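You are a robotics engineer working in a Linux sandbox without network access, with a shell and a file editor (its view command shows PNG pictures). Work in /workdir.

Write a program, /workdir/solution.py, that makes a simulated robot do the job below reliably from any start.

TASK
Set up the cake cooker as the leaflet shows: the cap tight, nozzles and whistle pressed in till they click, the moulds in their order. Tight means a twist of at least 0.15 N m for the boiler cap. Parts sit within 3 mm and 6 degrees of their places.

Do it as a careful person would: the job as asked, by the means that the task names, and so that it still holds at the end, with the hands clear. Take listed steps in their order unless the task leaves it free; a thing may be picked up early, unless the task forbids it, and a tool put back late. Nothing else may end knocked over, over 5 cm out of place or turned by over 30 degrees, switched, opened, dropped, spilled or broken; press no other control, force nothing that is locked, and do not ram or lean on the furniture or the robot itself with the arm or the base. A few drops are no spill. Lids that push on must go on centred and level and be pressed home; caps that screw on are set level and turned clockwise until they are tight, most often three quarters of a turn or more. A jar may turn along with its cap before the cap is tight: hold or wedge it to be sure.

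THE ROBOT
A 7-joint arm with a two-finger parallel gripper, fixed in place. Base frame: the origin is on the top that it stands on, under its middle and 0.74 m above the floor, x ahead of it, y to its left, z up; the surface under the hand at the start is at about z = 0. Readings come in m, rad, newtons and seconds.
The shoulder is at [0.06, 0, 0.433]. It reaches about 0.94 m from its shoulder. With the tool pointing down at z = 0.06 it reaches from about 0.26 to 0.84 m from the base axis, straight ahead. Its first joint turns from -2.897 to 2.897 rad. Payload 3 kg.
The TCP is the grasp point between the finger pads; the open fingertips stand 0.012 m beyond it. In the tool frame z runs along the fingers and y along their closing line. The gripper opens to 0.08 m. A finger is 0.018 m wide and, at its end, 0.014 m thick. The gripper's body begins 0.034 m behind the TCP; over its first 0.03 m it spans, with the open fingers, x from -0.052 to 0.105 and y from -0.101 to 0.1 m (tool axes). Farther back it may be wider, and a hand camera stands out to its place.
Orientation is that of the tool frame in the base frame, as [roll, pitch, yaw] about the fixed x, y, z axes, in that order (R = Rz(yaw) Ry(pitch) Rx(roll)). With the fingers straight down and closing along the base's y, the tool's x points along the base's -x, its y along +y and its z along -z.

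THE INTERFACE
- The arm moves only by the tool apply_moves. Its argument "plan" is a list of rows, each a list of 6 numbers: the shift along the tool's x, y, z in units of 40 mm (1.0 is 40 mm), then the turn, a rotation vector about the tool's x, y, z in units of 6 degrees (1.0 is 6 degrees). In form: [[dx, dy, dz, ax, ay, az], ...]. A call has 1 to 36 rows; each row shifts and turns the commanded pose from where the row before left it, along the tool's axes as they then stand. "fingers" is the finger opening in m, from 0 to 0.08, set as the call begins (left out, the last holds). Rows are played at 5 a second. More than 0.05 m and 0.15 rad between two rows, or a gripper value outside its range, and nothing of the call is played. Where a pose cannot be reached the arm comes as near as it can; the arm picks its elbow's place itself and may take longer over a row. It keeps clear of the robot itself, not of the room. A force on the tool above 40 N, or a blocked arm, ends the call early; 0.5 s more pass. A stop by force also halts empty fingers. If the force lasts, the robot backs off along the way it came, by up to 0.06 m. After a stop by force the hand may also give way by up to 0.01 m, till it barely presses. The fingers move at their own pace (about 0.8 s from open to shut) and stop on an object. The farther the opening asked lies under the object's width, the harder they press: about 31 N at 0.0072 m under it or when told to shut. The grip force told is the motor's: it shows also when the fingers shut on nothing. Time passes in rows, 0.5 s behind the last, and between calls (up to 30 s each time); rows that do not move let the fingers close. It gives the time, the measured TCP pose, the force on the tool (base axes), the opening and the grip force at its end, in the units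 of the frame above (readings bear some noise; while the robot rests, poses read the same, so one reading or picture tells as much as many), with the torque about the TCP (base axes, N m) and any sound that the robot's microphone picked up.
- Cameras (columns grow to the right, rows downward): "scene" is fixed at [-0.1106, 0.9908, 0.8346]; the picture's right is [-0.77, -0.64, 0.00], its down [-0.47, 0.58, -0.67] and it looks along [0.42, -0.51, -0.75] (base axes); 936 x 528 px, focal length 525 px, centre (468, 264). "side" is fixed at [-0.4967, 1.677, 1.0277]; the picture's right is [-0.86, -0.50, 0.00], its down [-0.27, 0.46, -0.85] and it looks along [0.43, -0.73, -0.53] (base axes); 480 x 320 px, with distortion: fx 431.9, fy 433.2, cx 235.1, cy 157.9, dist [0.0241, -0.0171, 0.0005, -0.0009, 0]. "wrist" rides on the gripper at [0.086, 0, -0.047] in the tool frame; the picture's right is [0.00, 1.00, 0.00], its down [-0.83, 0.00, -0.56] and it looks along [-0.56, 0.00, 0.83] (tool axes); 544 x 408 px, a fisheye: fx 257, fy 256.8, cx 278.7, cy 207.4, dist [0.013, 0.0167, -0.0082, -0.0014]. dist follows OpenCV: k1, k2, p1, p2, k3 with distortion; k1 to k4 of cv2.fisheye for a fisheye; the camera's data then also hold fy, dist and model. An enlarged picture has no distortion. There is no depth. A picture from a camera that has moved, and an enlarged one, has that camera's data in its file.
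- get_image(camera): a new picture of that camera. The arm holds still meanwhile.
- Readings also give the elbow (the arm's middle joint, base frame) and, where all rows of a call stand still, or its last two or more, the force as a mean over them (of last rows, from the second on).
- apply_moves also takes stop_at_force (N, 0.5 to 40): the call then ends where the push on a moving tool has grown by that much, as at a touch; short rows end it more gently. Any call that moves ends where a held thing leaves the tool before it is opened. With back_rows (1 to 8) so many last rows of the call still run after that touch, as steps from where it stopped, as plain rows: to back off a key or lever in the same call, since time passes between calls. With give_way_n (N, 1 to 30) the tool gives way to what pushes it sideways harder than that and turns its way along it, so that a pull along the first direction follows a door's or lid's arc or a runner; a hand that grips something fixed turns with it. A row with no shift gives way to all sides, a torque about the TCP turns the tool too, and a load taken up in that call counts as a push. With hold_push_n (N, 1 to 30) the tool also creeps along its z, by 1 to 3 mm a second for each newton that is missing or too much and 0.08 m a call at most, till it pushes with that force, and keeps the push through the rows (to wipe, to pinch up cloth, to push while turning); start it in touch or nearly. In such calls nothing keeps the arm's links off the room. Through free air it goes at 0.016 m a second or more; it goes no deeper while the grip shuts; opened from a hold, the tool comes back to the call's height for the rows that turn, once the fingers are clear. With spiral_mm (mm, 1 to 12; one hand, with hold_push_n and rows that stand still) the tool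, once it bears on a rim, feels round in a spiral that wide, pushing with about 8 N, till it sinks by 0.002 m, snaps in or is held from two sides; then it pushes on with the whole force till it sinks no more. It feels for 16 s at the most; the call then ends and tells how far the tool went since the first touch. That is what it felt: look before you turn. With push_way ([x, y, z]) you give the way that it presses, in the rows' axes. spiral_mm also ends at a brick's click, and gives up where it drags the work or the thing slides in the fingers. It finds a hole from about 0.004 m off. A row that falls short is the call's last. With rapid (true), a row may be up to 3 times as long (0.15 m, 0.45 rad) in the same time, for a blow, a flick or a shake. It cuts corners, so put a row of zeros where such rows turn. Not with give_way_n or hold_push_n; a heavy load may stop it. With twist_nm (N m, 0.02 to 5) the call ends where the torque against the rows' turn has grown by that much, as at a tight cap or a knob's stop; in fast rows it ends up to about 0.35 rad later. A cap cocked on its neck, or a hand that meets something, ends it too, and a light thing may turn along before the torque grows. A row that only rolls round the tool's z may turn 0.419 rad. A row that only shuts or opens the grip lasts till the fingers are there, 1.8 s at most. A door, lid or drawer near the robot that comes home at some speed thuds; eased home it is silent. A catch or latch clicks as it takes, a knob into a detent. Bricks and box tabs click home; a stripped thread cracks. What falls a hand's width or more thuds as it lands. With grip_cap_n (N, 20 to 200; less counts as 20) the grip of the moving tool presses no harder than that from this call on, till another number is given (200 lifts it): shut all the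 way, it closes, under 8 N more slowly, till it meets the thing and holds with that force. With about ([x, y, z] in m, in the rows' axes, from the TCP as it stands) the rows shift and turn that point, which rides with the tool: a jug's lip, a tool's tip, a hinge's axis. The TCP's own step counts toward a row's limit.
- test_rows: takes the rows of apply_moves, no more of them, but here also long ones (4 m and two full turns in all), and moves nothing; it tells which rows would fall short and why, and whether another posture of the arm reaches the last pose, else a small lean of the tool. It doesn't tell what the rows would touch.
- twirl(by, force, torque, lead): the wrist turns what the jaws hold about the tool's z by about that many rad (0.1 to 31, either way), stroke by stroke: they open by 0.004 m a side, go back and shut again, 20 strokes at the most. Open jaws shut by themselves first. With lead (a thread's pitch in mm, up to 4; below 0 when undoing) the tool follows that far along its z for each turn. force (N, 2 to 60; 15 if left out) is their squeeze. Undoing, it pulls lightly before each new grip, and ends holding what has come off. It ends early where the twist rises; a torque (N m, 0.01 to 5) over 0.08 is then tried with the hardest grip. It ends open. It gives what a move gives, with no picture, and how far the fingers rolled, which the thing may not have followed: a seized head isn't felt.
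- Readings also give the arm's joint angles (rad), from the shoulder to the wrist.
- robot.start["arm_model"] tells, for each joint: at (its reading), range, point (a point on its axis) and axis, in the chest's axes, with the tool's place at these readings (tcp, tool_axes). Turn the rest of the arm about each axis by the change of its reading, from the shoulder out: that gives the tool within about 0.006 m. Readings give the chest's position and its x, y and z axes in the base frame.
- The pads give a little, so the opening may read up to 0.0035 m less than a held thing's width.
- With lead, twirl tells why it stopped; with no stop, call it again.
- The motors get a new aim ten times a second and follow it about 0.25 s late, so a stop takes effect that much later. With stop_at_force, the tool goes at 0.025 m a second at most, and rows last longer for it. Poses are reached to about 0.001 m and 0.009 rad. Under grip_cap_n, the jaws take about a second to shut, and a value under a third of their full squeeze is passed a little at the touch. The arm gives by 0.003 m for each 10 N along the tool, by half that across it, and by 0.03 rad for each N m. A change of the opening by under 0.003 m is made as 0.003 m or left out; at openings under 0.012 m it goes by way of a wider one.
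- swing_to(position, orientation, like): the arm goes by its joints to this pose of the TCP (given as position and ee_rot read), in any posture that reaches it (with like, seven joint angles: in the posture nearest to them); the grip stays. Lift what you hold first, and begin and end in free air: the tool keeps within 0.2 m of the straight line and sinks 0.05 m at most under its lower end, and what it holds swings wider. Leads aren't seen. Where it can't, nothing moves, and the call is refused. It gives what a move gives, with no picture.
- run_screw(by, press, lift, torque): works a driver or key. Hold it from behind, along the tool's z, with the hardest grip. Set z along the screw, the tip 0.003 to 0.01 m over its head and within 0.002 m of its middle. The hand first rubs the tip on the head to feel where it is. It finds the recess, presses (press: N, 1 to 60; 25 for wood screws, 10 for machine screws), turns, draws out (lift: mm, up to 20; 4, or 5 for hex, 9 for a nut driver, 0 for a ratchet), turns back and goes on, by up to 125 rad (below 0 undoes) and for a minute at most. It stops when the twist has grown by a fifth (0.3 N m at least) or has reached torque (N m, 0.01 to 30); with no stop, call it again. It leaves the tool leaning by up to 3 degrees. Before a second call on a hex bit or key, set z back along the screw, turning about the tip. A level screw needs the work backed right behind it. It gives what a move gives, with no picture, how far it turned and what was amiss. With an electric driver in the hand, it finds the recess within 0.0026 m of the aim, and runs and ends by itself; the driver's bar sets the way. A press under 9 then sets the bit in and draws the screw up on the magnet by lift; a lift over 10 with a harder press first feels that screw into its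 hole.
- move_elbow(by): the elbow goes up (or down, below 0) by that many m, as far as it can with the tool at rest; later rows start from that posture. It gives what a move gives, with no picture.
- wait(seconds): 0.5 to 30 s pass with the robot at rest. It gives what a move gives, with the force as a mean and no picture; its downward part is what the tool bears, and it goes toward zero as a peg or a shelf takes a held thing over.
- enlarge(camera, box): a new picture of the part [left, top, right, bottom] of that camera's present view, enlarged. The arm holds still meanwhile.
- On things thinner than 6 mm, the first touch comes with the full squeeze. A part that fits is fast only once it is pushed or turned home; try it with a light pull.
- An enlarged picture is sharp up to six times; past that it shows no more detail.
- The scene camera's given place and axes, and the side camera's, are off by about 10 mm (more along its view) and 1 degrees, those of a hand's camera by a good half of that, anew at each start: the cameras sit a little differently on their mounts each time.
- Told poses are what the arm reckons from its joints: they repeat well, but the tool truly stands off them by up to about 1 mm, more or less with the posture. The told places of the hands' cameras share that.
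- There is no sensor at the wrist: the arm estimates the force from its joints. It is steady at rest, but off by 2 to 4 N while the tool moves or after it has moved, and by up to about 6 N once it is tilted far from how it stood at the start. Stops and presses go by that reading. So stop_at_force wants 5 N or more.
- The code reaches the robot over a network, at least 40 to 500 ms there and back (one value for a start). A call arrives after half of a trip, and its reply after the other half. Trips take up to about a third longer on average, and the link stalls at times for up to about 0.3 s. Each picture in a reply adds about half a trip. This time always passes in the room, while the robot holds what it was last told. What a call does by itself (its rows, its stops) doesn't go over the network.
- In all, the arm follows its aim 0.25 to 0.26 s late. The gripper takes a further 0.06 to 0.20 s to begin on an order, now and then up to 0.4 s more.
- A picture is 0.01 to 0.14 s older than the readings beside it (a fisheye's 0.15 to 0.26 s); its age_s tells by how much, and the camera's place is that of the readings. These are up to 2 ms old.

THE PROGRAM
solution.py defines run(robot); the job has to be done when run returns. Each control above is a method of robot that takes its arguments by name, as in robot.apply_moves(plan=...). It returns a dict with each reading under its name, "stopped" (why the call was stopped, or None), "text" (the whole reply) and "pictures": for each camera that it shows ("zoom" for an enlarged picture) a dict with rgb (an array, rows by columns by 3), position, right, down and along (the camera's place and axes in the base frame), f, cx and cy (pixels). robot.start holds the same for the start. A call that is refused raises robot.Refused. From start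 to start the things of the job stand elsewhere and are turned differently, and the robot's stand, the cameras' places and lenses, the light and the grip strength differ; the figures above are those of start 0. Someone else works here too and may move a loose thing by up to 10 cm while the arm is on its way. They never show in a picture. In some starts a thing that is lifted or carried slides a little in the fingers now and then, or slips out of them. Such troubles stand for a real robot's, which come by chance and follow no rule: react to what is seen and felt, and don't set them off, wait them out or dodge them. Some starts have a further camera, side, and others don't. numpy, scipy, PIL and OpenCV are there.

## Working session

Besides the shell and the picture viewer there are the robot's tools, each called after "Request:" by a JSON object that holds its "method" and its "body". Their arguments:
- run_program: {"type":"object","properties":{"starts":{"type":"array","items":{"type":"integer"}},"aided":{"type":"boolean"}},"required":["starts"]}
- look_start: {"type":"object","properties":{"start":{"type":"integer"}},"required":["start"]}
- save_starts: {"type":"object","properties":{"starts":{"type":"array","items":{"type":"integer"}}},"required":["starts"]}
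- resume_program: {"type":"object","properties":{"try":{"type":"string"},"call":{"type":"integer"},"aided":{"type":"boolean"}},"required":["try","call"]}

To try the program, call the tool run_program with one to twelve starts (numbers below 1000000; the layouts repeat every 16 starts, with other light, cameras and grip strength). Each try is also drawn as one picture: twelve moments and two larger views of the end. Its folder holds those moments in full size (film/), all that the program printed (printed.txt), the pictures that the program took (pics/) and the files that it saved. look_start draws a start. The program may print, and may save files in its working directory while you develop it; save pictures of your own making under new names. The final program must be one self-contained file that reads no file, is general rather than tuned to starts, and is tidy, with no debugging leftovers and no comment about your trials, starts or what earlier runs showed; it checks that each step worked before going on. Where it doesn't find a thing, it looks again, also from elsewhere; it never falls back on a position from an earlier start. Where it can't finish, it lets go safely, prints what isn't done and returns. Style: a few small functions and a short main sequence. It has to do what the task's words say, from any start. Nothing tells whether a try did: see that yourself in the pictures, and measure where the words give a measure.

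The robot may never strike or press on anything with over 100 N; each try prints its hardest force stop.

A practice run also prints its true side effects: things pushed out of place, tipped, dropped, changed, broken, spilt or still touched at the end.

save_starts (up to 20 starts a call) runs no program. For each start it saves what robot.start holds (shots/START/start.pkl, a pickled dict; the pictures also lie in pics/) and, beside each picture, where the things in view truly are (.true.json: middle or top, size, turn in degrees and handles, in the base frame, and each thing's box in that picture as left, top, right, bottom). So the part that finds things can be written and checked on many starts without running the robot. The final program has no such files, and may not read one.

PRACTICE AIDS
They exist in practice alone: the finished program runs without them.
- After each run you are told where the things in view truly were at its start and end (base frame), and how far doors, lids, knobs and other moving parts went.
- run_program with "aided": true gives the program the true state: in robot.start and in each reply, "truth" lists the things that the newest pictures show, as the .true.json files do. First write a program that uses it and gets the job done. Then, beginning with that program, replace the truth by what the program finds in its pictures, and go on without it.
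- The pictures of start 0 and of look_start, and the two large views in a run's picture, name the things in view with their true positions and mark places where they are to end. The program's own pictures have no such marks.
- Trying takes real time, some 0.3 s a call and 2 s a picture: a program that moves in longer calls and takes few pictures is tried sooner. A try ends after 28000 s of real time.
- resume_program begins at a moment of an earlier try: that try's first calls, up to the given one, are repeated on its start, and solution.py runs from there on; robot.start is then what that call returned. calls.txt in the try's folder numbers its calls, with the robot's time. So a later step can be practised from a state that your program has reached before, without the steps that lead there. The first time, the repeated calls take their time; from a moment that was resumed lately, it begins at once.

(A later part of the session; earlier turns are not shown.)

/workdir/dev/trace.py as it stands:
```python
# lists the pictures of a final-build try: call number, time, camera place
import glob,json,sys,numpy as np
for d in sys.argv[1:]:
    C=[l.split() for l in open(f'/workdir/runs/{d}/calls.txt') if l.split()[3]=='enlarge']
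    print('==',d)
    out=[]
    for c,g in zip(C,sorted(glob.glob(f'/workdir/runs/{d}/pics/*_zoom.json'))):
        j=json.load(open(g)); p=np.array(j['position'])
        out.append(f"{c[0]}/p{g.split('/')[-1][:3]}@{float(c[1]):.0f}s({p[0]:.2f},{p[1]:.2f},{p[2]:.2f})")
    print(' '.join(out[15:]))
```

```bash
cd /workdir && python3 dev/trace.py 035_start304 035_start305 035_start306 035_start307 035_start308 035_start311 036_start312 036_start315 036_start316 036_start317 036_start318 | cut -c1-3200
```

```text
== 035_start304
54/p065@90s(0.27,0.52,0.17) 64/p078@105s(0.28,0.27,0.23) 65/p079@105s(0.28,0.27,0.23) 68/p082@106s(0.29,0.27,0.20) 69/p083@107s(0.29,0.27,0.20) 77/p092@115s(0.29,0.27,0.24) 170/p202@308s(0.42,0.83,0.24) 182/p215@325s(0.36,0.47,0.31) 183/p216@325s(0.36,0.47,0.31) 186/p219@327s(0.36,0.47,0.28) 187/p220@327s(0.36,0.47,0.28) 194/p227@336s(0.36,0.47,0.31) 199/p233@342s(0.33,0.79,0.21) 210/p245@361s(0.37,0.36,0.28) 211/p246@361s(0.37,0.36,0.28) 214/p249@363s(0.37,0.36,0.26) 215/p250@363s(0.37,0.36,0.26) 223/p258@373s(0.37,0.36,0.28) 229/p264@379s(0.26,0.56,0.17) 241/p277@395s(0.30,0.44,0.23) 242/p278@395s(0.30,0.44,0.23) 245/p281@397s(0.30,0.44,0.21) 246/p282@397s(0.30,0.44,0.21) 253/p290@407s(0.30,0.44,0.24) 259/p296@416s(0.19,0.82,0.17) 273/p311@436s(0.31,0.39,0.23) 274/p312@436s(0.31,0.39,0.23) 277/p315@438s(0.31,0.39,0.21) 278/p316@438s(0.31,0.39,0.21) 285/p324@448s(0.31,0.39,0.24) 291/p330@456s(0.18,0.87,0.19) 303/p343@474s(0.28,0.31,0.25) 304/p344@475s(0.28,0.31,0.25) 307/p347@476s(0.28,0.31,0.23) 308/p348@476s(0.28,0.31,0.23) 315/p355@487s(0.28,0.31,0.26) 321/p362@495s(0.34,0.07,0.20) 333/p374@514s(0.27,0.43,0.29) 334/p375@514s(0.27,0.43,0.29) 337/p378@515s(0.27,0.43,0.26) 338/p379@516s(0.27,0.43,0.26) 346/p388@525s(0.27,0.43,0.29) 352/p394@533s(0.32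,0.01,0.20) 365/p408@553s(0.24,0.34,0.29) 366/p409@554s(0.24,0.34,0.29) 369/p412@555s(0.24,0.34,0.27) 370/p413@556s(0.24,0.34,0.27) 378/p421@565s(0.24,0.34,0.29) 384/p427@575s(0.32,0.37,0.18) 395/p439@592s(0.20,0.27,0.28) 396/p440@592s(0.20,0.27,0.28) 399/p443@594s(0.20,0.27,0.25) 400/p444@594s(0.20,0.27,0.25) 408/p452@604s(0.20,0.27,0.28) 414/p459@613s(0.22,0.22,0.20) 428/p473@633s(0.22,0.45,0.34) 429/p474@634s(0.22,0.45,0.34) 432/p477@635s(0.22,0.45,0.32) 433/p478@635s(0.22,0.45,0.32) 439/p484@643s(0.22,0.45,0.35) 445/p491@650s(0.20,0.10,0.19) 458/p504@669s(0.21,0.36,0.34) 459/p505@669s(0.21,0.36,0.34) 462/p508@671s(0.22,0.36,0.31) 463/p509@671s(0.22,0.36,0.31) 469/p515@678s(0.21,0.36,0.34) 475/p522@686s(0.20,0.04,0.19) 487/p534@704s(0.21,0.30,0.33) 488/p535@704s(0.21,0.29,0.33) 491/p538@706s(0.21,0.29,0.31) 492/p539@706s(0.21,0.29,0.31) 498/p545@713s(0.21,0.29,0.34) 503/p551@720s(0.18,0.42,0.37) 506/p554@724s(0.31,0.32,0.37) 509/p557@728s(0.33,0.48,0.37)
== 035_start305
54/p067@107s(0.29,0.44,0.17) 66/p082@128s(0.30,0.19,0.23) 67/p083@128s(0.30,0.19,0.23) 70/p086@131s(0.30,0.19,0.20) 71/p088@132s(0.30,0.19,0.20) 79/p097@142s(0.30,0.19,0.24) 197/p233@399s(0.46,0.72,0.22) 211/p248@423s(0.34,0.34,0.29) 212/p249@424s(0.34,0.34,0.29) 215/p252@426s(0.34,0.33,0.26) 216/p253@427s(0.34,0.33,0.26) 223/p260@439s(0.34,0.33,0.29) 228/p266@447s(0.22,0.68,0.21) 239/p277@468s(0.26,0.36,0.28) 240/p278@469s(0.26,0.36,0.28) 243/p282@472s(0.26,0.36,0.26) 244/p283@472s(0.26,0.36,0.26) 250/p289@481s(0.26,0.36,0.29) 256/p295@493s(0.24,0.47,0.16) 270/p310@516s(0.30,0.34,0.23) 271/p311@517s(0.30,0.34,0.23) 274/p314@519s(0.30,0.34,0.21) 275/p315@520s(0.30,0.34,0.21) 284/p325@535s(0.30,0.34,0.24) 290/p331@548s(0.10,0.66,0.13) 301/p343@568s(0.31,0.29,0.24) 302/p344@569s(0.31,0.29,0.24) 305/p347@571s(0.31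,0.29,0.22) 306/p348@572s(0.31,0.29,0.22) 315/p358@587s(0.31,0.29,0.25) 321/p364@597s(0.20,0.72,0.17) 336/p380@625s(0.23,0.19,0.24) 337/p381@625s(0.23,0.19,0.24) 340/p384@628s(0.23,0.19,0.22) 341/p385@628s(0.23,0.19,0.22) 350/p394@643s(0.23,0.19,0.25) 356/p401@653s(0.33,-0.02,0.20) 368/p413@675s(0.28,0.34,0.29) 369/p414@676s(0.28,0.34,0.29) 372/p417@678s(0.28,0.35,0.27) 373/p418@679s(0.28,0.34,0.27) 379/p425@688s(0.28,0.34,0.29) 385/p431@698s(0.32,-0.06,0.20) 397/p443@721s(0.22,0.26,0.29) 398/p445@722s(0.22,0.26,0.29) 401/p448@724s(0.22,0.27,0.27) 402/p449@725s(0.22,0.27,0.27) 410/p457@737s(0.22,0.27,0.29) 416/p463@747s(0.29,0.14,0.20) 426/p474@763s(0.19,0.28,0.29) 427/p475@764s(0.19,0.28,0.29) 430/p478@766s(0.19,0.28,0.26) 431/p479@767s(0.19,0.28,0.26) 439/p487@779s(0.19,0.28,0.29) 449/p497@799s(0.21,0.12,0.19) 459/p508@817s(0.20,0.38,0.34) 460/p509@818s(0.20,0.38,0.34) 463/p512@820s(0.20,0.39,0.31) 464/p513@821s(0.20,0.39,0.31) 470/p519@830s(0.20,0.39,0.34) 476/p525@840s(0.20,0.01,0.19) 488/p538@861s(0.22,0.28,0.34) 489/p539@862s(0.22,0.28,0.34) 492/p542@864s(0.23,0.28,0.31) 493/p543@865s(0.23,0.28,0.31) 501/p551@877s(0.22,0.28,0.34) 507/p557@887s(0.20,-0.05,0.19) 521/p572@911s(0.23,0.20,0.33) 522/p573@912s(0.23,0.20,0.33) 525/p576@915s(0.23,0.20,0.31) 526/p577@915s(0.23,0.20,0.31) 534/p585@927s(0.23,0.20,0.34) 539/p590@936s(0.19,0.35,0.37) 542/p594@941s(0.31,0.23,0.37) 545/p597@946s(0.34,0.39,0.37)
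== 035_start306
55/p068@107s(0.32,0.49,0.17) 66/p082@125s(0.34,0.22,0.23) 67/p083@125s(0.34,0.22,0.23) 70/p086@127s(0.34,0.22,0.20) 71/p087@128s(0.34,0.22,0.20) 77/p094@135s(0.33,0.22,0.24) 151/p181@305s(0.42,0.79,0.24) 163/p194@324s(0.38,0.40,0.30) 164/p195@325s(0.38,0.40,0.30) 167/p199@327s(0.38,0.39,0.27) 168/p200@327s(0.38,0.39,0.27) 176/p208@340s(0.38,0.40,0.30) 181/p214@346s(0.25,0.62,0.20) 193/p227@368s(0.30,0.29,0.26) 194/p228@368s(0.30,0.29,0.26) 197/p231@370s(0.30,0.29,0.24) 198/p232@371s(0.30,0.29,0.24) 206/p240@382s(0.30,0.29,0.27) 212/p247@391s(0.28,0.53,0.14) 222/p258@406s(0.28,0.40,0.26) 223/p259@406s(0.28,0.40,0.26) 226/p262@408s(0.29,0.40,0.23) 227/p263@409s(0.29,0.40,0.23) 236/p272@423s(0.28,0.40,0.26) 242/p279@432s(0.23,0.68,0.18) 256/p294@453s(0.32,0.34,0.24) 257/p295@454s(0.32,0.34,0.24) 260/p298@456s(0.32,0.34,0.22) 261/p299@456s(0.32,0.34,0.22) 270/p308@471s(0.32,0.34,0.25) 276/p315@491s(0.18,0.87,0.16) 299/p340@535s(0.21,0.65,0.29) 302/p343@540s(0.35,0.57,0.29) 305/p346@546s(0.34,0.72,0.31) 312/p353@562s(0.20,0.69,0.12) 323/p365@581s(0.20,0.26,0.24) 324/p366@582s(0.20,0.26,0.24) 327/p369@584s(0.20,0.26,0.22) 328/p370@584s(0.20,0.26,0.22) 335/p378@595s(0.20,0.26,0.25) 341/p384@603s(0.34,0.02,0.20) 354/p397@625s(0.29,0.39,0.29) 355/p399@626s(0.29,0.39,0.29) 358/p402@628s(0.29,0.38,0.26) 359/p403@628s(0.29,0.38,0.26) 367/p411@639s(0.29,0.39,0.29) 373/p417@650s(0.32,0.01,0.20) 386/p431@673s(0.22,0.32,0.29) 387/p432@673s(0.22,0.32,0.29) 390/p435@675s(0.22,0.32,0.26) 391/p436@676s(0.22,0.32,0.26) 398/p443@686s(0.22,0.32,0.29) 404/p449@694s(0.34,0.17,0.19) 405/p451@694s(0.34,0.17,0.19) 412/p458@704s(0.35,0.25,0.29) 415/p461@709s(0.40,0.10,0.29) 418/p464@714s(0.51,0.21,0.29) 427/p473@729s(0.30,0.10,0.20) 441/p488@751s(0.20,0.33,0.29) 442/p489@751s(0.20,0.33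,0.29) 445/p492@753s(0.20,0.33,0.27) 446/p493@754s(0.20,0.33,0.27) 454/p501@765s(0.20,0.33,0.29) 460/p508@773s(0.21,0.17,0.19) 471/p519@791s(0.24,0.40,0.33) 472/p520@792s(0.24,0.40,0.33) 475/p523@794s(0.24,0.40,0.31) 476/p524@794s(0.24,0.40,0.31) 484/p532@805s(0.24,0.40,0.34) 490/p539@814s(0.20,0.05,0.19) 501/p550@832s(0.24,0.32,0.33) 502/p551@832s(0.24,0.32,0.33) 505/p554@834s(0.24,0.32,0.31) 506/p555@835s(0.24,0.32,0.31) 514/p563@846s(0.24,0.32,0.34) 520/p569@855s(0.20,-0.01,0.19) 532/p582@874s(0.24,0.25,0.34) 533/p583@875s(0.24,0.25,0.34) 536/p586@877s(0.24,0.25,0.31) 537/p587@878s(0.24,0.25,0.31) 543/p593@886s(0.24,0.24,0.34) 548/p598@894s(0.20,0.39,0.37) 551/p601@899s(0.32,0.28,0.37) 554/p605@904s(0.35,0.44,0.37)
== 035_start307
55/p067@92s(0.35,0.36,0.16) 66/p081@107s(0.28,0.17,0.23) 67/p082@108s(0.28,0.17,0.23) 70/p085@109s(0.28,0.17,0.20) 71/p086@109s(0.28,0.17,0.21) 79/p095@118s(0.28,0.17,0.24) 149/p180@266s(0.46,0.72,0.22) 163/p195@286s(0.33,0.32,0.29) 164/p196@287s(0.33,0.32,0.29) 167/p199@288s(0.33,0.32,0.26) 168/p200@288s(0.33,0.32,0.26) 176/p209@299s(0.33,0.32,0.29) 181/p214@307s(0.42,0.79,0.23) 194/p228@329s(0.35,0.26,0.29) 195/p229@329s(0.35,0.26,0.29) 198/p233@330s(0.35,0.26,0.27) 199/p234@331s(0.35,0.26,0.27) 205/p240@338s(0.35,0.26,0.30) 211/p246@344s(0.24,0.40,0.17) 223/p259@360s(0.29,0.33,0.23) 224/p260@360s(0.29,0.33,0.23) 227/p263@362s(0.29,0.33,0.21) 228/p264@362s(0.29,0.33,0.21) 237/p274@375s(0.29,0.33,0.24) 243/p280@382s(0.17,0.47,0.16) 257/p295@400s(0.10,0.54,0.29) 260/p298@405s(0.25,0.47,0.29) 263/p302@409s(0.23,0.63,0.29) 269/p308@423s(0.20,0.68,0.15) 282/p322@442s(0.18,0.26,0.23) 283/p323@443s(0.18,0.26,0.23) 286/p326@444s(0.18,0.26,0.21) 287/p327@445s(0.18,0.26,0.21) 294/p335@454s(0.18,0.26,0.24) 301/p343@486s(0.20,0.58,0.10) 324/p367@520s(0.28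,0.54,0.29) 327/p370@525s(0.40,0.43,0.29) 330/p373@529s(0.43,0.59,0.29) 336/p380@560s(0.37,0.48,0.17) 360/p405@598s(0.22,0.64,0.29) 363/p408@602s(0.35,0.56,0.29) 366/p411@608s(0.36,0.72,0.29) 372/p418@630s(0.41,0.64,0.08) 392/p439@664s(0.38,0.60,0.29) 395/p442@668s(0.36,0.44,0.29) 398/p445@672s(0.23,0.54,0.29) 404/p451@685s(0.39,0.44,0.14) 418/p466@706s(0.22,0.19,0.25) 419/p467@706s(0.22,0.19,0.25) 422/p470@708s(0.22,0.18,0.23) 423/p471@708s(0.22,0.18,0.23) 432/p480@720s(0.22,0.19,0.26) 438/p486@727s(0.33,-0.02,0.20) 451/p500@747s(0.27,0.33,0.29) 452/p501@747s(0.27,0.33,0.29) 455/p504@749s(0.27,0.33,0.27) 456/p505@749s(0.27,0.33,0.27) 464/p513@759s(0.27,0.33,0.29) 470/p519@767s(0.32,-0.06,0.20) 483/p533@787s(0.22,0.25,0.29) 484/p534@788s(0.22,0.25,0.29) 487/p537@789s(0.22,0.25,0.27) 488/p538@790s(0.22,0.25,0.27) 495/p545@798s(0.22,0.25,0.29) 501/p551@806s(0.35,0.27,0.20) 516/p567@829s(0.28,0.19,0.29) 517/p568@830s(0.28,0.19,0.29) 520/p571@831s(0.28,0.19,0.27) 521/p572@832s(0.28,0.19,0.27) 527/p578@839s(0.28,0.19,0.29) 533/p584@850s(0.22,0.12,0.20) 544/p596@866s(0.22,0.35,0.34) 545/p597@867s(0.22,0.35,0.34) 548/p600@868s(0.22,0.35,0.32) 549/p601@868s(0.22,0.35,0.32) 557/p609@878s(0.22,0.35,0.35) 563/p615@886s(0.20,0.01,0.19) 576/p629@905s(0.22,0.26,0.34) 577/p630@905s(0.22,0.26,0.34) 580/p633@906s(0.22,0.26,0.31) 581/p634@907s(0.22,0.26,0.31) 587/p640@914s(0.21,0.26,0.34) 593/p646@922s(0.20,-0.05,0.19) 607/p660@942s(0.22,0.19,0.33) 608/p661@942s(0.22,0.19,0.33) 611/p664@944s(0.22,0.19,0.31) 612/p665@944s(0.22,0.19,0.31) 620/p674@954s(0.22,0.19,0.34) 625/p679@961s(0.18,0.33,0.37) 628/p682@965s(0.29,0.22,0.37) 631/p685@970s(0.34,0.38,0.37)
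== 035_start308
54/p066@92s(0.33,0.56,0.12) 65/p079@108s(0.41,0.25,0.19) 66/p080@108s(0.41,0.25,0.19) 69/p084@110s(0.41,0.25,0.16) 70/p085@110s(0.41,0.25,0.16) 77/p093@118s(0.41,0.25,0.20) 157/p187@285s(0.44,0.72,0.22) 169/p200@303s(0.36,0.31,0.29) 170/p201@304s(0.36,0.31,0.29) 173/p205@305s(0.35,0.31,0.26) 174/p206@306s(0.35,0.31,0.26) 183/p215@318s(0.35,0.31,0.29) 188/p221@325s(0.46,0.75,0.21) 202/p236@348s(0.37,0.24,0.28) 203/p237@349s(0.37,0.24,0.28) 206/p240@350s(0.37,0.24,0.26) 207/p241@351s(0.37,0.24,0.26) 215/p250@361s(0.37,0.24,0.29) 221/p256@370s(0.09,0.44,0.13) 233/p269@387s(0.28,0.32,0.24) 234/p270@388s(0.28,0.32,0.24) 237/p273@389s(0.28,0.32,0.22) 238/p274@390s(0.28,0.32,0.22) 247/p284@402s(0.28,0.32,0.25) 253/p290@411s(0.06,0.59,0.16) 254/p291@412s(0.06,0.59,0.16) 261/p298@420s(0.03,0.62,0.28) 264/p302@424s(0.18,0.57,0.28) 267/p305@429s(0.14,0.73,0.28) 273/p311@438s(0.32,0.76,0.14) 286/p325@458s(0.29,0.28,0.26) 287/p326@458s(0.29,0.28,0.26) 290/p329@460s(0.29,0.28,0.23) 291/p330@460s(0.29,0.28,0.23) 298/p337@470s(0.29,0.28,0.26) 304/p344@481s(0.03,0.81,0.13) 316/p357@502s(0.23,0.17,0.25) 317/p358@502s(0.23,0.17,0.25) 320/p361@504s(0.23,0.18,0.23) 321/p362@504s(0.23,0.18,0.23) 330/p371@517s(0.23,0.18,0.26) 336/p377@523s(0.34,-0.03,0.20) 349/p391@544s(0.28,0.32,0.29) 350/p392@545s(0.28,0.32,0.29) 353/p395@546s(0.28,0.32,0.27) 354/p396@547s(0.28,0.32,0.27) 361/p404@556s(0.28,0.32,0.29) 367/p410@565s(0.32,-0.06,0.20) 378/p421@583s(0.23,0.23,0.29) 379/p422@583s(0.23,0.23,0.29) 382/p426@585s(0.23,0.24,0.26) 383/p427@586s(0.23,0.24,0.26) 391/p435@596s(0.23,0.24,0.29) 397/p441@604s(0.33,0.13,0.20) 410/p455@622s(0.20,0.26,0.29) 411/p456@623s(0.20,0.26,0.29) 414/p459@624s(0.19,0.26,0.26) 415/p460@625s(0.19,0.26,0.26) 421/p466@633s(0.19,0.26,0.29) 427/p472@640s(0.22,0.12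,0.20) 439/p485@659s(0.23,0.34,0.34) 440/p486@659s(0.23,0.34,0.34) 443/p489@661s(0.23,0.34,0.32) 444/p490@661s(0.23,0.34,0.32) 450/p496@669s(0.23,0.34,0.35) 456/p502@677s(0.20,0.01,0.19) 466/p513@693s(0.23,0.25,0.33) 467/p514@694s(0.23,0.25,0.33) 470/p517@696s(0.22,0.25,0.31) 471/p518@696s(0.22,0.25,0.31) 477/p524@703s(0.22,0.25,0.34) 483/p530@712s(0.20,-0.05,0.19) 498/p546@734s(0.22,0.18,0.33) 499/p547@734s(0.22,0.18,0.33) 502/p550@736s(0.22,0.18,0.31) 503/p551@736s(0.22,0.18,0.31) 511/p559@746s(0.22,0.18,0.34) 516/p564@753s(0.19,0.32,0.37) 519/p567@758s(0.30,0.21,0.37) 522/p571@762s(0.34,0.36,0.37)
== 035_start311
55/p067@98s(0.36,0.50,0.15) 68/p083@116s(0.24,0.20,0.22) 69/p084@117s(0.24,0.20,0.22) 72/p087@118s(0.24,0.20,0.19) 73/p088@118s(0.24,0.20,0.19) 79/p095@124s(0.24,0.20,0.23) 155/p186@283s(0.46,0.72,0.22) 169/p201@303s(0.33,0.32,0.29) 170/p202@304s(0.33,0.32,0.29) 173/p205@305s(0.33,0.32,0.26) 174/p206@305s(0.33,0.32,0.26) 181/p214@315s(0.34,0.32,0.29) 187/p221@337s(0.53,0.68,0.17) 211/p247@375s(0.33,0.73,0.29) 214/p250@380s(0.33,0.57,0.29) 217/p253@384s(0.19,0.65,0.29) 223/p260@397s(0.37,0.54,0.10) 237/p275@420s(0.32,0.31,0.32) 238/p276@420s(0.32,0.31,0.32) 241/p279@422s(0.32,0.32,0.29) 242/p280@422s(0.32,0.32,0.29) 250/p288@432s(0.32,0.32,0.32) 256/p295@441s(0.08,0.54,0.12) 266/p305@457s(0.27,0.33,0.24) 267/p306@458s(0.27,0.33,0.24) 270/p309@459s(0.27,0.33,0.22) 271/p310@459s(0.27,0.33,0.22) 278/p318@470s(0.27,0.33,0.25) 284/p324@477s(0.18,0.57,0.17) 297/p338@496s(0.18,0.26,0.23) 298/p339@496s(0.18,0.26,0.23) 301/p342@498s(0.18,0.26,0.20) 302/p343@498s(0.18,0.26,0.20) 310/p351@509s(0.18,0.26,0.24) 317/p359@519s(0.26,0.71,0.18) 330/p372@540s(0.22,0.17,0.24) 331/p373@540s(0.22,0.17,0.24) 334/p376@542s(0.22,0.17,0.22) 335/p377@542s(0.22,0.17,0.22) 343/p386@553s(0.22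,0.17,0.25) 349/p392@560s(0.33,-0.03,0.20) 361/p404@578s(0.27,0.33,0.29) 362/p405@578s(0.27,0.33,0.29) 365/p409@580s(0.27,0.33,0.27) 366/p410@580s(0.27,0.33,0.27) 372/p416@588s(0.27,0.33,0.29) 378/p422@596s(0.32,-0.06,0.20) 392/p437@617s(0.22,0.25,0.29) 393/p438@618s(0.22,0.25,0.29) 396/p441@619s(0.22,0.25,0.26) 397/p442@620s(0.22,0.25,0.26) 405/p450@629s(0.22,0.25,0.29) 411/p456@639s(0.49,0.42,0.15) 423/p469@657s(0.31,0.30,0.25) 424/p470@657s(0.31,0.30,0.25) 427/p473@659s(0.31,0.30,0.22) 428/p474@659s(0.31,0.30,0.22) 436/p482@668s(0.31,0.30,0.25) 443/p490@682s(0.22,0.12,0.20) 455/p502@700s(0.22,0.35,0.34) 456/p503@700s(0.22,0.35,0.34) 459/p506@702s(0.22,0.35,0.32) 460/p507@702s(0.22,0.35,0.32) 466/p513@709s(0.22,0.35,0.35) 472/p520@718s(0.20,0.01,0.19) 484/p532@735s(0.22,0.27,0.34) 485/p533@735s(0.22,0.27,0.33) 488/p536@737s(0.22,0.27,0.31) 489/p537@737s(0.22,0.27,0.31) 496/p544@746s(0.22,0.27,0.34) 502/p551@754s(0.20,-0.05,0.19) 514/p563@772s(0.22,0.19,0.34) 515/p564@772s(0.22,0.19,0.34) 518/p567@773s(0.22,0.19,0.31) 519/p568@774s(0.22,0.19,0.31) 526/p575@781s(0.22,0.19,0.31) 527/p576@782s(0.22,0.19,0.31) 533/p582@789s(0.22,0.19,0.34) 538/p588@796s(0.18,0.33,0.37) 541/p591@800s(0.30,0.22,0.37) 544/p594@804s(0.33,0.38,0.37)
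== 036_start312
54/p066@94s(0.32,0.46,0.18) 66/p081@114s(0.17,0.17,0.24) 67/p082@114s(0.17,0.17,0.24) 70/p085@116s(0.17,0.17,0.21) 71/p086@117s(0.17,0.17,0.21) 77/p093@124s(0.17,0.17,0.25) 156/p187@290s(0.30,0.61,0.22) 166/p198@306s(0.30,0.27,0.29) 177/p210@327s(0.29,0.29,0.37) 180/p213@332s(0.36,0.14,0.37) 183/p216@337s(0.45,0.28,0.37) 192/p226@352s(0.47,0.63,0.19) 197/p231@356s(0.45,0.65,0.22) 210/p245@376s(0.38,0.16,0.29) 211/p246@377s(0.38,0.16,0.29) 214/p249@378s(0.38,0.16,0.26) 215/p250@379s(0.38,0.16,0.26) 222/p258@390s(0.38,0.16,0.29) 227/p263@397s(0.38,0.59,0.18) 239/p276@415s(0.37,0.26,0.25) 240/p277@415s(0.37,0.26,0.25) 243/p280@417s(0.37,0.26,0.23) 244/p281@418s(0.37,0.26,0.23) 250/p288@426s(0.37,0.26,0.26) 256/p294@436s(0.09,0.51,0.16) 266/p305@453s(0.29,0.25,0.23) 267/p306@453s(0.29,0.25,0.23) 270/p309@455s(0.29,0.25,0.21) 271/p310@455s(0.29,0.25,0.21) 278/p317@466s(0.29,0.25,0.24) 284/p324@475s(0.22,0.59,0.17) 298/p338@497s(0.19,0.35,0.19) 299/p339@497s(0.19,0.35,0.19) 302/p343@499s(0.19,0.35,0.16) 303/p344@499s(0.19,0.35,0.16) 310/p351@510s(0.19,0.35,0.19) 316/p357@520s(0.07,0.60,0.15) 334/p376@545s(0.09,0.48,0.29) 337/p379@550s(0.24,0.42,0.29) 340/p383@555s(0.22,0.58,0.29) 347/p391@600s(0.01,0.47,0.09) 371/p416@639s(0.22,0.47,0.29) 374/p419@644s(0.35,0.37,0.29) 377/p422@648s(0.37,0.53,0.29) 383/p429@684s(0.24,0.40,0.12) 405/p452@721s(0.21,0.58,0.29) 408/p455@726s(0.34,0.50,0.29) 411/p458@731s(0.35,0.66,0.29) 418/p466@747s(0.19,0.59,0.12) 437/p485@773s(0.18,0.54,0.29) 440/p488@778s(0.32,0.45,0.29) 443/p491@782s(0.33,0.61,0.29) 450/p499@799s(0.19,0.57,0.12) 461/p510@816s(0.20,0.22,0.24) 462/p511@817s(0.20,0.22,0.24) 465/p514@819s(0.20,0.22,0.22) 466/p515@819s(0.20,0.22,0.22) 475/p525@833s(0.20,0.22,0.25) 482/p532@842s(0.32,-0.06,0.20) 495/p545@864s(0.32,0.25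,0.29) 496/p546@864s(0.32,0.25,0.29) 499/p549@866s(0.32,0.25,0.26) 500/p550@867s(0.32,0.25,0.26) 508/p559@877s(0.32,0.25,0.29) 514/p565@886s(0.32,-0.12,0.20) 527/p578@908s(0.31,0.25,0.29) 528/p579@908s(0.31,0.25,0.29) 531/p582@910s(0.31,0.25,0.26) 532/p583@911s(0.31,0.25,0.26) 539/p590@920s(0.31,0.25,0.29) 545/p597@930s(0.34,0.07,0.20) 556/p608@950s(0.16,0.23,0.29) 557/p609@950s(0.16,0.23,0.29) 560/p612@952s(0.15,0.23,0.26) 561/p613@952s(0.15,0.23,0.26) 567/p619@960s(0.16,0.23,0.29) 573/p626@971s(0.20,0.06,0.19) 585/p638@989s(0.29,0.33,0.33) 586/p639@990s(0.29,0.33,0.33) 589/p642@992s(0.29,0.32,0.31) 590/p643@992s(0.29,0.32,0.31) 596/p649@1000s(0.29,0.32,0.34) 602/p655@1009s(0.20,-0.02,0.19) 614/p668@1028s(0.25,0.25,0.33) 615/p669@1028s(0.25,0.25,0.33) 618/p672@1030s(0.25,0.25,0.31) 619/p673@1031s(0.25,0.25,0.31) 627/p681@1042s(0.25,0.25,0.34) 633/p687@1052s(0.20,-0.09,0.19) 648/p702@1076s(0.18,0.23,0.33) 649/p703@1076s(0.18,0.23,0.33) 652/p707@1078s(0.18,0.23,0.31) 653/p708@1078s(0.18,0.23,0.31) 660/p715@1088s(0.18,0.23,0.34) 665/p720@1095s(0.20,0.32,0.37) 668/p723@1101s(0.31,0.20,0.37) 671/p726@1106s(0.35,0.34,0.36)
== 036_start315
55/p067@97s(0.36,0.27,0.16) 65/p079@111s(0.28,0.18,0.23) 66/p080@111s(0.28,0.18,0.23) 69/p084@113s(0.27,0.18,0.20) 70/p085@113s(0.27,0.18,0.20) 76/p092@120s(0.27,0.18,0.24) 175/p208@322s(0.46,0.70,0.22) 189/p223@341s(0.35,0.33,0.29) 190/p224@342s(0.35,0.33,0.29) 193/p227@343s(0.35,0.32,0.26) 194/p228@344s(0.35,0.32,0.26) 202/p237@354s(0.35,0.33,0.29) 207/p242@359s(0.39,0.50,0.22) 219/p255@379s(0.36,0.25,0.28) 220/p256@380s(0.36,0.25,0.28) 223/p259@381s(0.36,0.25,0.26) 224/p260@381s(0.36,0.25,0.26) 232/p269@391s(0.36,0.25,0.28) 238/p275@398s(0.24,0.45,0.16) 249/p287@413s(0.29,0.33,0.23) 250/p288@414s(0.29,0.33,0.23) 253/p291@415s(0.29,0.33,0.21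) 254/p292@416s(0.29,0.33,0.21) 262/p300@427s(0.29,0.33,0.24) 268/p307@435s(0.34,0.72,0.14) 281/p320@455s(0.28,0.29,0.25) 282/p321@455s(0.28,0.29,0.25) 285/p324@457s(0.28,0.29,0.23) 286/p325@457s(0.28,0.29,0.23) 293/p333@468s(0.28,0.29,0.26) 299/p339@476s(0.23,0.76,0.18) 312/p353@497s(0.22,0.17,0.24) 313/p354@498s(0.22,0.17,0.24) 316/p357@499s(0.22,0.17,0.22) 317/p358@500s(0.22,0.17,0.22) 326/p368@512s(0.22,0.17,0.25) 332/p374@519s(0.33,-0.03,0.20) 343/p385@538s(0.27,0.33,0.29) 344/p386@538s(0.27,0.33,0.29) 347/p390@540s(0.27,0.33,0.26) 348/p391@540s(0.27,0.33,0.26) 356/p399@550s(0.27,0.33,0.29) 362/p405@561s(0.32,-0.03,0.20) 373/p417@580s(0.20,0.26,0.29) 374/p418@580s(0.20,0.26,0.29) 377/p421@582s(0.20,0.26,0.27) 378/p422@582s(0.20,0.26,0.27) 384/p428@590s(0.20,0.26,0.29) 390/p435@601s(0.48,0.37,0.15) 391/p436@601s(0.48,0.37,0.15) 398/p443@609s(0.47,0.41,0.28) 401/p446@613s(0.40,0.26,0.28) 404/p449@618s(0.31,0.39,0.28) 410/p455@627s(0.36,0.24,0.18) 422/p468@645s(0.18,0.18,0.28) 423/p469@645s(0.18,0.18,0.28) 426/p472@647s(0.18,0.18,0.25) 427/p473@647s(0.18,0.18,0.25) 435/p481@658s(0.18,0.18,0.28) 441/p488@666s(0.22,0.12,0.20) 455/p502@688s(0.22,0.35,0.34) 456/p503@688s(0.22,0.35,0.34) 459/p506@690s(0.22,0.35,0.32) 460/p507@690s(0.22,0.35,0.32) 466/p513@698s(0.22,0.35,0.35) 472/p520@706s(0.20,0.01,0.19) 486/p534@727s(0.22,0.27,0.33) 487/p535@728s(0.22,0.27,0.33) 490/p538@729s(0.21,0.26,0.31) 491/p539@730s(0.21,0.26,0.31) 499/p547@740s(0.22,0.26,0.34) 505/p554@748s(0.20,-0.05,0.19) 515/p564@764s(0.21,0.19,0.34) 516/p565@764s(0.21,0.19,0.34) 519/p568@766s(0.21,0.19,0.31) 520/p569@767s(0.21,0.19,0.31) 527/p576@775s(0.22,0.19,0.34) 532/p582@782s(0.18,0.33,0.37) 535/p585@787s(0.29,0.22,0.37) 538/p588@791s(0.34,0.38,0.37)
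== 036_start316
55/p067@98s(0.41,0.10,0.15) 67/p082@116s(0.36,-0.07,0.22) 68/p083@116s(0.36,-0.07,0.22) 71/p086@118s(0.36,-0.07,0.19) 72/p087@118s(0.36,-0.07,0.19) 80/p096@128s(0.36,-0.07,0.23) 182/p215@342s(0.62,0.11,0.22) 196/p230@363s(0.28,0.04,0.29) 197/p231@363s(0.28,0.04,0.29) 200/p234@365s(0.28,0.03,0.26) 201/p235@365s(0.28,0.03,0.26) 209/p244@376s(0.28,0.03,0.29) 214/p249@382s(0.57,0.04,0.21) 226/p262@400s(0.32,-0.00,0.28) 227/p263@400s(0.32,-0.00,0.28) 230/p266@402s(0.32,-0.00,0.26) 231/p267@402s(0.32,-0.00,0.26) 239/p276@413s(0.32,-0.00,0.29) 248/p286@430s(0.51,0.18,0.12) 261/p300@452s(0.38,0.02,0.19) 262/p301@452s(0.38,0.02,0.19) 265/p304@454s(0.38,0.02,0.16) 266/p305@455s(0.38,0.02,0.16) 275/p314@468s(0.38,0.02,0.19) 282/p322@480s(0.50,0.14,0.14) 297/p338@504s(0.32,-0.02,0.25) 298/p339@505s(0.32,-0.02,0.25) 301/p342@507s(0.32,-0.02,0.23) 302/p343@507s(0.32,-0.02,0.23) 309/p350@518s(0.32,-0.02,0.26) 316/p357@528s(0.43,0.38,0.11) 330/p372@550s(0.35,-0.08,0.24) 331/p373@551s(0.35,-0.08,0.24) 334/p376@552s(0.35,-0.08,0.22) 335/p377@553s(0.35,-0.08,0.22) 344/p387@566s(0.35,-0.08,0.25) 350/p393@574s(0.21,-0.26,0.20) 360/p403@590s(0.23,0.00,0.29) 361/p404@591s(0.23,0.00,0.29) 364/p407@593s(0.23,0.00,0.27) 365/p408@593s(0.23,0.00,0.27) 373/p417@604s(0.23,0.00,0.29) 379/p423@612s(0.14,-0.32,0.20) 391/p436@630s(0.30,-0.01,0.29) 392/p437@631s(0.30,-0.01,0.29) 395/p440@633s(0.29,-0.01,0.27) 396/p441@633s(0.29,-0.01,0.27) 403/p448@642s(0.29,-0.01,0.29) 409/p454@649s(0.26,-0.16,0.20) 421/p467@666s(0.34,-0.08,0.29) 422/p468@667s(0.34,-0.08,0.29) 425/p471@669s(0.34,-0.08,0.27) 426/p472@669s(0.34,-0.08,0.27) 434/p480@680s(0.34,-0.08,0.29) 440/p486@689s(0.16,-0.13,0.19) 454/p501@710s(0.24,0.00,0.33) 455/p502@710s(0.24,0.00,0.33) 458/p505@712s(0.24,0.00,0.31) 459/p506@713s(0.24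,0.00,0.31) 467/p514@723s(0.24,0.00,0.34) 473/p521@731s(0.09,-0.19,0.19) 485/p533@749s(0.27,-0.07,0.33) 486/p534@750s(0.27,-0.07,0.33) 489/p537@752s(0.27,-0.08,0.31) 490/p538@752s(0.27,-0.08,0.31) 498/p546@762s(0.27,-0.08,0.34) 504/p553@772s(0.08,-0.23,0.18) 517/p566@791s(0.34,-0.08,0.32) 518/p567@792s(0.34,-0.08,0.32) 521/p570@794s(0.34,-0.08,0.30) 522/p571@794s(0.34,-0.08,0.30) 529/p578@803s(0.34,-0.08,0.33) 534/p583@809s(0.42,0.02,0.37) 537/p587@814s(0.37,-0.14,0.38) 540/p590@819s(0.50,-0.11,0.35)
== 036_start317
55/p067@94s(0.34,0.35,0.16) 65/p079@108s(0.25,0.23,0.23) 66/p080@108s(0.25,0.23,0.23) 69/p084@109s(0.25,0.23,0.20) 70/p085@110s(0.25,0.23,0.20) 77/p093@117s(0.25,0.23,0.24) 151/p182@280s(0.45,0.70,0.22) 165/p197@301s(0.33,0.32,0.29) 166/p198@301s(0.33,0.32,0.29) 169/p201@302s(0.33,0.32,0.26) 170/p202@303s(0.33,0.32,0.26) 177/p210@312s(0.33,0.32,0.29) 182/p215@318s(0.37,0.64,0.21) 192/p226@335s(0.36,0.25,0.28) 193/p227@335s(0.36,0.25,0.28) 196/p230@337s(0.36,0.25,0.26) 197/p231@337s(0.36,0.25,0.26) 203/p237@344s(0.36,0.25,0.29) 209/p244@354s(0.09,0.45,0.13) 221/p257@370s(0.27,0.33,0.24) 222/p258@370s(0.27,0.33,0.24) 225/p261@372s(0.27,0.33,0.22) 226/p262@372s(0.27,0.33,0.22) 235/p271@384s(0.27,0.33,0.25) 241/p278@392s(0.19,0.55,0.16) 254/p291@410s(0.18,0.26,0.23) 255/p292@410s(0.18,0.26,0.23) 258/p296@412s(0.18,0.26,0.21) 259/p297@412s(0.18,0.26,0.21) 266/p304@422s(0.18,0.26,0.24) 273/p312@433s(0.28,0.75,0.18) 288/p328@457s(0.22,0.17,0.24) 289/p329@457s(0.22,0.17,0.24) 292/p332@459s(0.22,0.17,0.22) 293/p333@459s(0.22,0.17,0.22) 302/p342@472s(0.22,0.17,0.25) 308/p348@478s(0.33,-0.02,0.20) 325/p366@502s(0.40,0.11,0.29) 328/p370@507s(0.38,-0.06,0.30) 331/p373@511s(0.51,0.01,0.28) 340/p382@525s(0.33,-0.03,0.20) 355/p398@548s(0.28,0.33,0.29) 356/p399@548s(0.28,0.33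,0.29) 359/p402@550s(0.27,0.33,0.27) 360/p403@550s(0.27,0.33,0.27) 366/p409@557s(0.27,0.33,0.29) 372/p416@566s(0.32,-0.06,0.20) 383/p427@584s(0.22,0.25,0.29) 384/p428@584s(0.22,0.25,0.29) 387/p431@586s(0.22,0.25,0.27) 388/p432@586s(0.22,0.25,0.27) 396/p441@596s(0.22,0.25,0.29) 402/p447@604s(0.31,0.13,0.20) 415/p460@621s(0.19,0.27,0.29) 416/p461@621s(0.19,0.27,0.29) 419/p464@622s(0.19,0.27,0.26) 420/p465@623s(0.19,0.27,0.26) 428/p474@633s(0.19,0.27,0.29) 434/p480@640s(0.22,0.12,0.20) 448/p494@660s(0.22,0.35,0.34) 449/p495@660s(0.22,0.35,0.34) 452/p499@662s(0.22,0.35,0.32) 453/p500@662s(0.22,0.35,0.32) 461/p508@672s(0.22,0.36,0.35) 467/p514@679s(0.20,0.01,0.19) 479/p527@698s(0.24,0.26,0.34) 480/p528@698s(0.24,0.26,0.34) 483/p531@699s(0.24,0.26,0.31) 484/p532@700s(0.24,0.26,0.31) 492/p540@709s(0.24,0.26,0.34) 498/p546@719s(0.20,-0.05,0.19) 510/p559@737s(0.22,0.19,0.33) 511/p560@737s(0.22,0.19,0.33) 514/p563@739s(0.22,0.19,0.31) 515/p564@739s(0.22,0.19,0.31) 523/p572@749s(0.22,0.19,0.34) 528/p577@756s(0.18,0.33,0.37) 531/p580@760s(0.30,0.22,0.37) 534/p583@765s(0.34,0.38,0.37)
== 036_start318
55/p066@92s(0.29,0.39,0.15) 66/p080@108s(0.31,0.14,0.22) 67/p081@108s(0.31,0.14,0.22) 70/p084@110s(0.31,0.14,0.19) 71/p085@110s(0.31,0.14,0.19) 78/p093@117s(0.31,0.14,0.23) 157/p186@278s(0.36,0.51,0.22) 167/p197@292s(0.31,0.24,0.28) 168/p198@292s(0.31,0.24,0.29) 171/p201@294s(0.31,0.24,0.26) 172/p202@294s(0.31,0.24,0.26) 181/p212@305s(0.31,0.23,0.29) 186/p217@310s(0.50,0.39,0.21) 197/p229@325s(0.34,0.15,0.28) 198/p230@326s(0.34,0.15,0.28) 201/p233@327s(0.34,0.15,0.26) 202/p234@327s(0.34,0.15,0.26) 208/p240@334s(0.34,0.15,0.29) 214/p247@342s(0.21,0.33,0.18) 226/p260@358s(0.32,0.23,0.24) 227/p261@358s(0.32,0.23,0.24) 230/p264@359s(0.32,0.23,0.22) 231/p265@360s(0.32,0.23,0.22) 239/p273@371s(0.32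,0.23,0.25) 245/p280@380s(0.21,0.56,0.16) 258/p294@399s(0.36,0.27,0.19) 259/p295@399s(0.36,0.27,0.19) 262/p298@400s(0.36,0.27,0.16) 263/p299@401s(0.36,0.27,0.16) 270/p306@411s(0.36,0.27,0.19) 277/p314@423s(0.10,0.57,0.17) 296/p334@446s(0.06,0.59,0.28) 299/p337@450s(0.21,0.54,0.29) 302/p340@454s(0.18,0.69,0.28) 308/p346@466s(0.21,0.58,0.17) 321/p360@487s(0.28,0.07,0.24) 322/p361@488s(0.28,0.07,0.24) 325/p364@489s(0.28,0.07,0.22) 326/p365@489s(0.28,0.07,0.22) 333/p373@499s(0.28,0.07,0.25) 339/p379@507s(0.34,-0.03,0.20) 359/p400@537s(0.41,0.00,0.29) 362/p403@542s(0.35,-0.15,0.29) 365/p406@547s(0.49,-0.12,0.28) 371/p413@560s(0.37,-0.03,0.20) 385/p428@580s(0.21,0.29,0.29) 386/p429@580s(0.21,0.29,0.29) 389/p432@582s(0.21,0.29,0.27) 390/p433@582s(0.21,0.29,0.27) 398/p441@592s(0.21,0.29,0.29) 404/p447@601s(0.32,-0.15,0.20) 414/p458@616s(0.26,0.14,0.29) 415/p459@616s(0.26,0.14,0.29) 418/p462@618s(0.26,0.14,0.27) 419/p463@618s(0.26,0.14,0.27) 425/p469@626s(0.26,0.14,0.29) 431/p475@633s(0.32,0.04,0.20) 441/p486@647s(0.25,0.15,0.29) 442/p487@647s(0.25,0.15,0.29) 445/p490@649s(0.25,0.15,0.26) 446/p491@649s(0.25,0.15,0.26) 452/p497@656s(0.25,0.15,0.29) 458/p503@664s(0.23,0.03,0.20) 468/p514@679s(0.25,0.24,0.34) 469/p515@680s(0.25,0.24,0.34) 472/p518@681s(0.25,0.24,0.32) 473/p519@681s(0.25,0.24,0.32) 479/p525@688s(0.25,0.24,0.35) 485/p531@697s(0.20,-0.06,0.19) 496/p542@714s(0.27,0.16,0.33) 497/p543@714s(0.27,0.16,0.33) 500/p547@716s(0.27,0.15,0.31) 501/p548@716s(0.27,0.15,0.31) 508/p555@724s(0.27,0.15,0.34) 514/p561@732s(0.20,-0.15,0.19) 528/p575@752s(0.29,0.08,0.33) 529/p576@752s(0.29,0.08,0.33) 532/p580@754s(0.29,0.08,0.31) 533/p581@754s(0.29,0.08,0.31) 540/p588@762s(0.29,0.08,0.34) 545/p593@770s(0.27,0.28,0.37) 548/p596@775s(0.35,0.14,0.37) 551/p599@780s(0.42,0.27,0.36)
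```

```bash
cd /workdir && head -30 runs/036_start312/calls.txt; ls runs/036_start312; grep -n "Trouble(" solution.py | wc -l; sed -n '/^def run/,$p' solution.py; tail -150 solution.py | head -130
```

```text
1 0.2 s test_rows
2 1.6 s apply_moves
3 2.9 s apply_moves
4 5.9 s swing_to
5 6.7 s apply_moves
6 6.9 s enlarge
7 8.7 s swing_to
8 9.6 s apply_moves
9 9.8 s enlarge
10 11.6 s swing_to
11 12.5 s apply_moves
12 12.7 s enlarge
13 14.6 s swing_to
14 15.4 s apply_moves
15 15.6 s enlarge
16 17.5 s swing_to
17 18.4 s apply_moves
18 18.6 s enlarge
19 20.3 s swing_to
20 21.2 s apply_moves
21 21.4 s enlarge
22 33.1 s test_rows
23 38.5 s apply_moves
24 38.7 s enlarge
25 39.1 s test_rows
26 45.0 s apply_moves
27 45.1 s enlarge
28 45.6 s test_rows
29 50.4 s apply_moves
30 50.6 s enlarge
calls.txt
film
film.png
pics
printed.txt
solution.py
15
def run(robot):
    table = Table(Arm(robot))
    try:
        table.first_look()
        assemble(table)
    except Trouble as trouble:
        print(f"Gave up: {trouble}. Not done:", ", ".join(step.kind for step in table.undone()))
        with contextlib.suppress(Trouble):
            free_hand(table)
    else:
        print("The cake cooker is set up.")
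    bears = arm.feel(home.shifted(-6 * MM * UP), force=7, step=2 * MM)
    if step.fastening != "click":
        return bears and arm.pose.p[2] - home.p[2] < 3.5 * MM
    for force in (21, 27, 33):
        if not arm.sounds and arm.pose.p[2] - home.p[2] < depth + 2 * MM:
            with contextlib.suppress(Trouble):
                arm.feel(Pose(np.r_[arm.pose.p[:2], home.p[2] - 0.012], home.R), force=force, step=MM)
    return bool(arm.sounds) and arm.pose.p[2] - home.p[2] < 3.5 * MM


def put_in_place(table, step):
    """Sets the held part into its place, lets go, and looks whether it sits well."""
    arm, hover, part = table.arm, (step.depth + 16) * MM * UP, table.held
    nudges = itertools.chain([0 * UP], itertools.cycle(1.5 * MM * heading(np.radians([0, 180, 90, 270]))))
    table.travel(table.plan.give.shifted(hover + 0.025 * UP))
    for _ in range(9):
        home = line_up(table, step)
        if not can_place(table, step, home):
            table.plan = table.plan._replace(give=other_side(table, step))
            table.travel(table.plan.give.shifted(hover + 0.025 * UP))
        elif np.linalg.norm(home.p + hover - arm.pose.p) > 5 * MM:
            arm.move(home.shifted(hover))
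        elif lower_into_place(arm, step, home.shifted(next(nudges))):
            break
        else:
            arm.move(home.shifted(hover))
    else:
        raise Trouble(f"the {step.kind} doesn't go into its place")
    let_go(table)
    seen = table.examine(part.at(table.goal(step)), table.screens(), HELD)
    table.mount(step, table.goal(step))
    if step.fastening == "click":
        table.fastened.add(step)
    if seen is None or not in_place(seen, table.goal(step)):
        raise Trouble(f"the {step.kind} doesn't seem to sit well")


def turn_cap(table, stroke, gently):
    """Grips the cap, turns it through the poses and lets it go again.

    Gives the twist that fell away as the fingers opened, and whether a rising twist has cut the turn short.
    """
    arm = table.arm
    arm.fingers(0)
    check_grip(arm, CAP_WIDTH)
    start = arm.pose
    if gently:
        stopped = arm.play(rows_along([start, *stroke], sweep=0.03) + [STILL] * 4)
    else:
        stopped = arm.play(rows_along([start, *stroke], sweep=0.1), twist_nm=TIGHT_TWIST)
    twist = arm.reply["torque"][2]
    table.cap_turns += Rotation.from_matrix(start.R.T @ arm.pose.R).magnitude() / (2 * np.pi)
    arm.fingers(CAP_WIDTH + PLAY)
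    return twist - arm.reply["torque"][2], stopped


def proves_tight(table, poses):
    """Turns the cap on by a few degrees at a time. The torque reads noisily, so the twist has to be high twice."""
    twists = []
    for pose in poses:
        twists.append(turn_cap(table, [pose], gently=True)[0])
        if sum(twist > TIGHT_TWIST for twist in twists) == 2:
            return True
        if len(twists) > 2 and max(twists[-3:]) < TIGHT_TWIST / 2:
            break
    return False


def tighten(table):
    """Turns the cap down by quarter turns, and measures the twist wherever it resists."""
    arm, ring = table.arm, plan_stroke(table.arm, table.goal(CAP), table.things())

    def sunk(pose, further=0.0):
        return pose.shifted(-min((table.cap_turns + further) * THREAD_PITCH, THREAD_LENGTH) * UP)

    arm.fingers(CAP_WIDTH + PLAY)
    table.travel(backed_off(ring[0]))
    reach_down(arm, sunk(ring[0]))
    resists, overdue = False, THREAD_LENGTH / THREAD_PITCH + 0.2
    for _ in range(30):
        if resists and proves_tight(table, map(sunk, ring[1:])):
            table.mount(CAP, sunk(table.goal(CAP)))
            table.fastened.add(CAP)
            return let_go(table)
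        stroke = [sunk(pose, i * STROKE_STEP / 360) for i, pose in enumerate(ring[1:], 1)]
        resists = not resists and (turn_cap(table, stroke, gently=False)[1] or table.cap_turns > overdue)
        reached = np.argmin([angle_between(pose.R[:, 1], arm.pose.R[:, 1]) for pose in ring])
        arm.move(*[sunk(pose) for pose in ring[reached::-1]])
        arm.settle(sunk(ring[0]))
    raise Trouble("the cap doesn't get tight")


def take_next_step(table):
    table.untwist()
    if CAP in table.mounted and CAP not in table.fastened:
        return tighten(table)
    step, part, plan = approach(table)
    pick_up(table, part, plan)
    if plan.aside:
        put_down(table, plan.give)
        raise Trouble(f"the {part.kind} had to be set aside first")
    put_in_place(table, step)


def free_hand(table):
    """Puts back what is still in the fingers, and lifts the hand clear."""
    arm = table.arm
    arm.play([STILL] * 2)
    if table.held and arm.opening > 5 * MM:
        table.untwist()
        take = table.plan.take
        put_down(table, carried(take, take @ table.held.pose, take @ table.plan.held.pose))
    elif table.held or arm.pose.p[2] < 0.25:
        with contextlib.suppress(Trouble):
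            let_go(table)
    table.untwist()


def assemble(table):
    """Works through the steps, and looks again after every setback and at the end."""
    doubt, setbacks = None, collections.Counter()
    table.search()
    while doubt is not None or table.undone():
        try:
            if doubt is not None:
                free_hand(table)
                table.look_about(doubt)
                table.search()
                doubt = None
            else:
```

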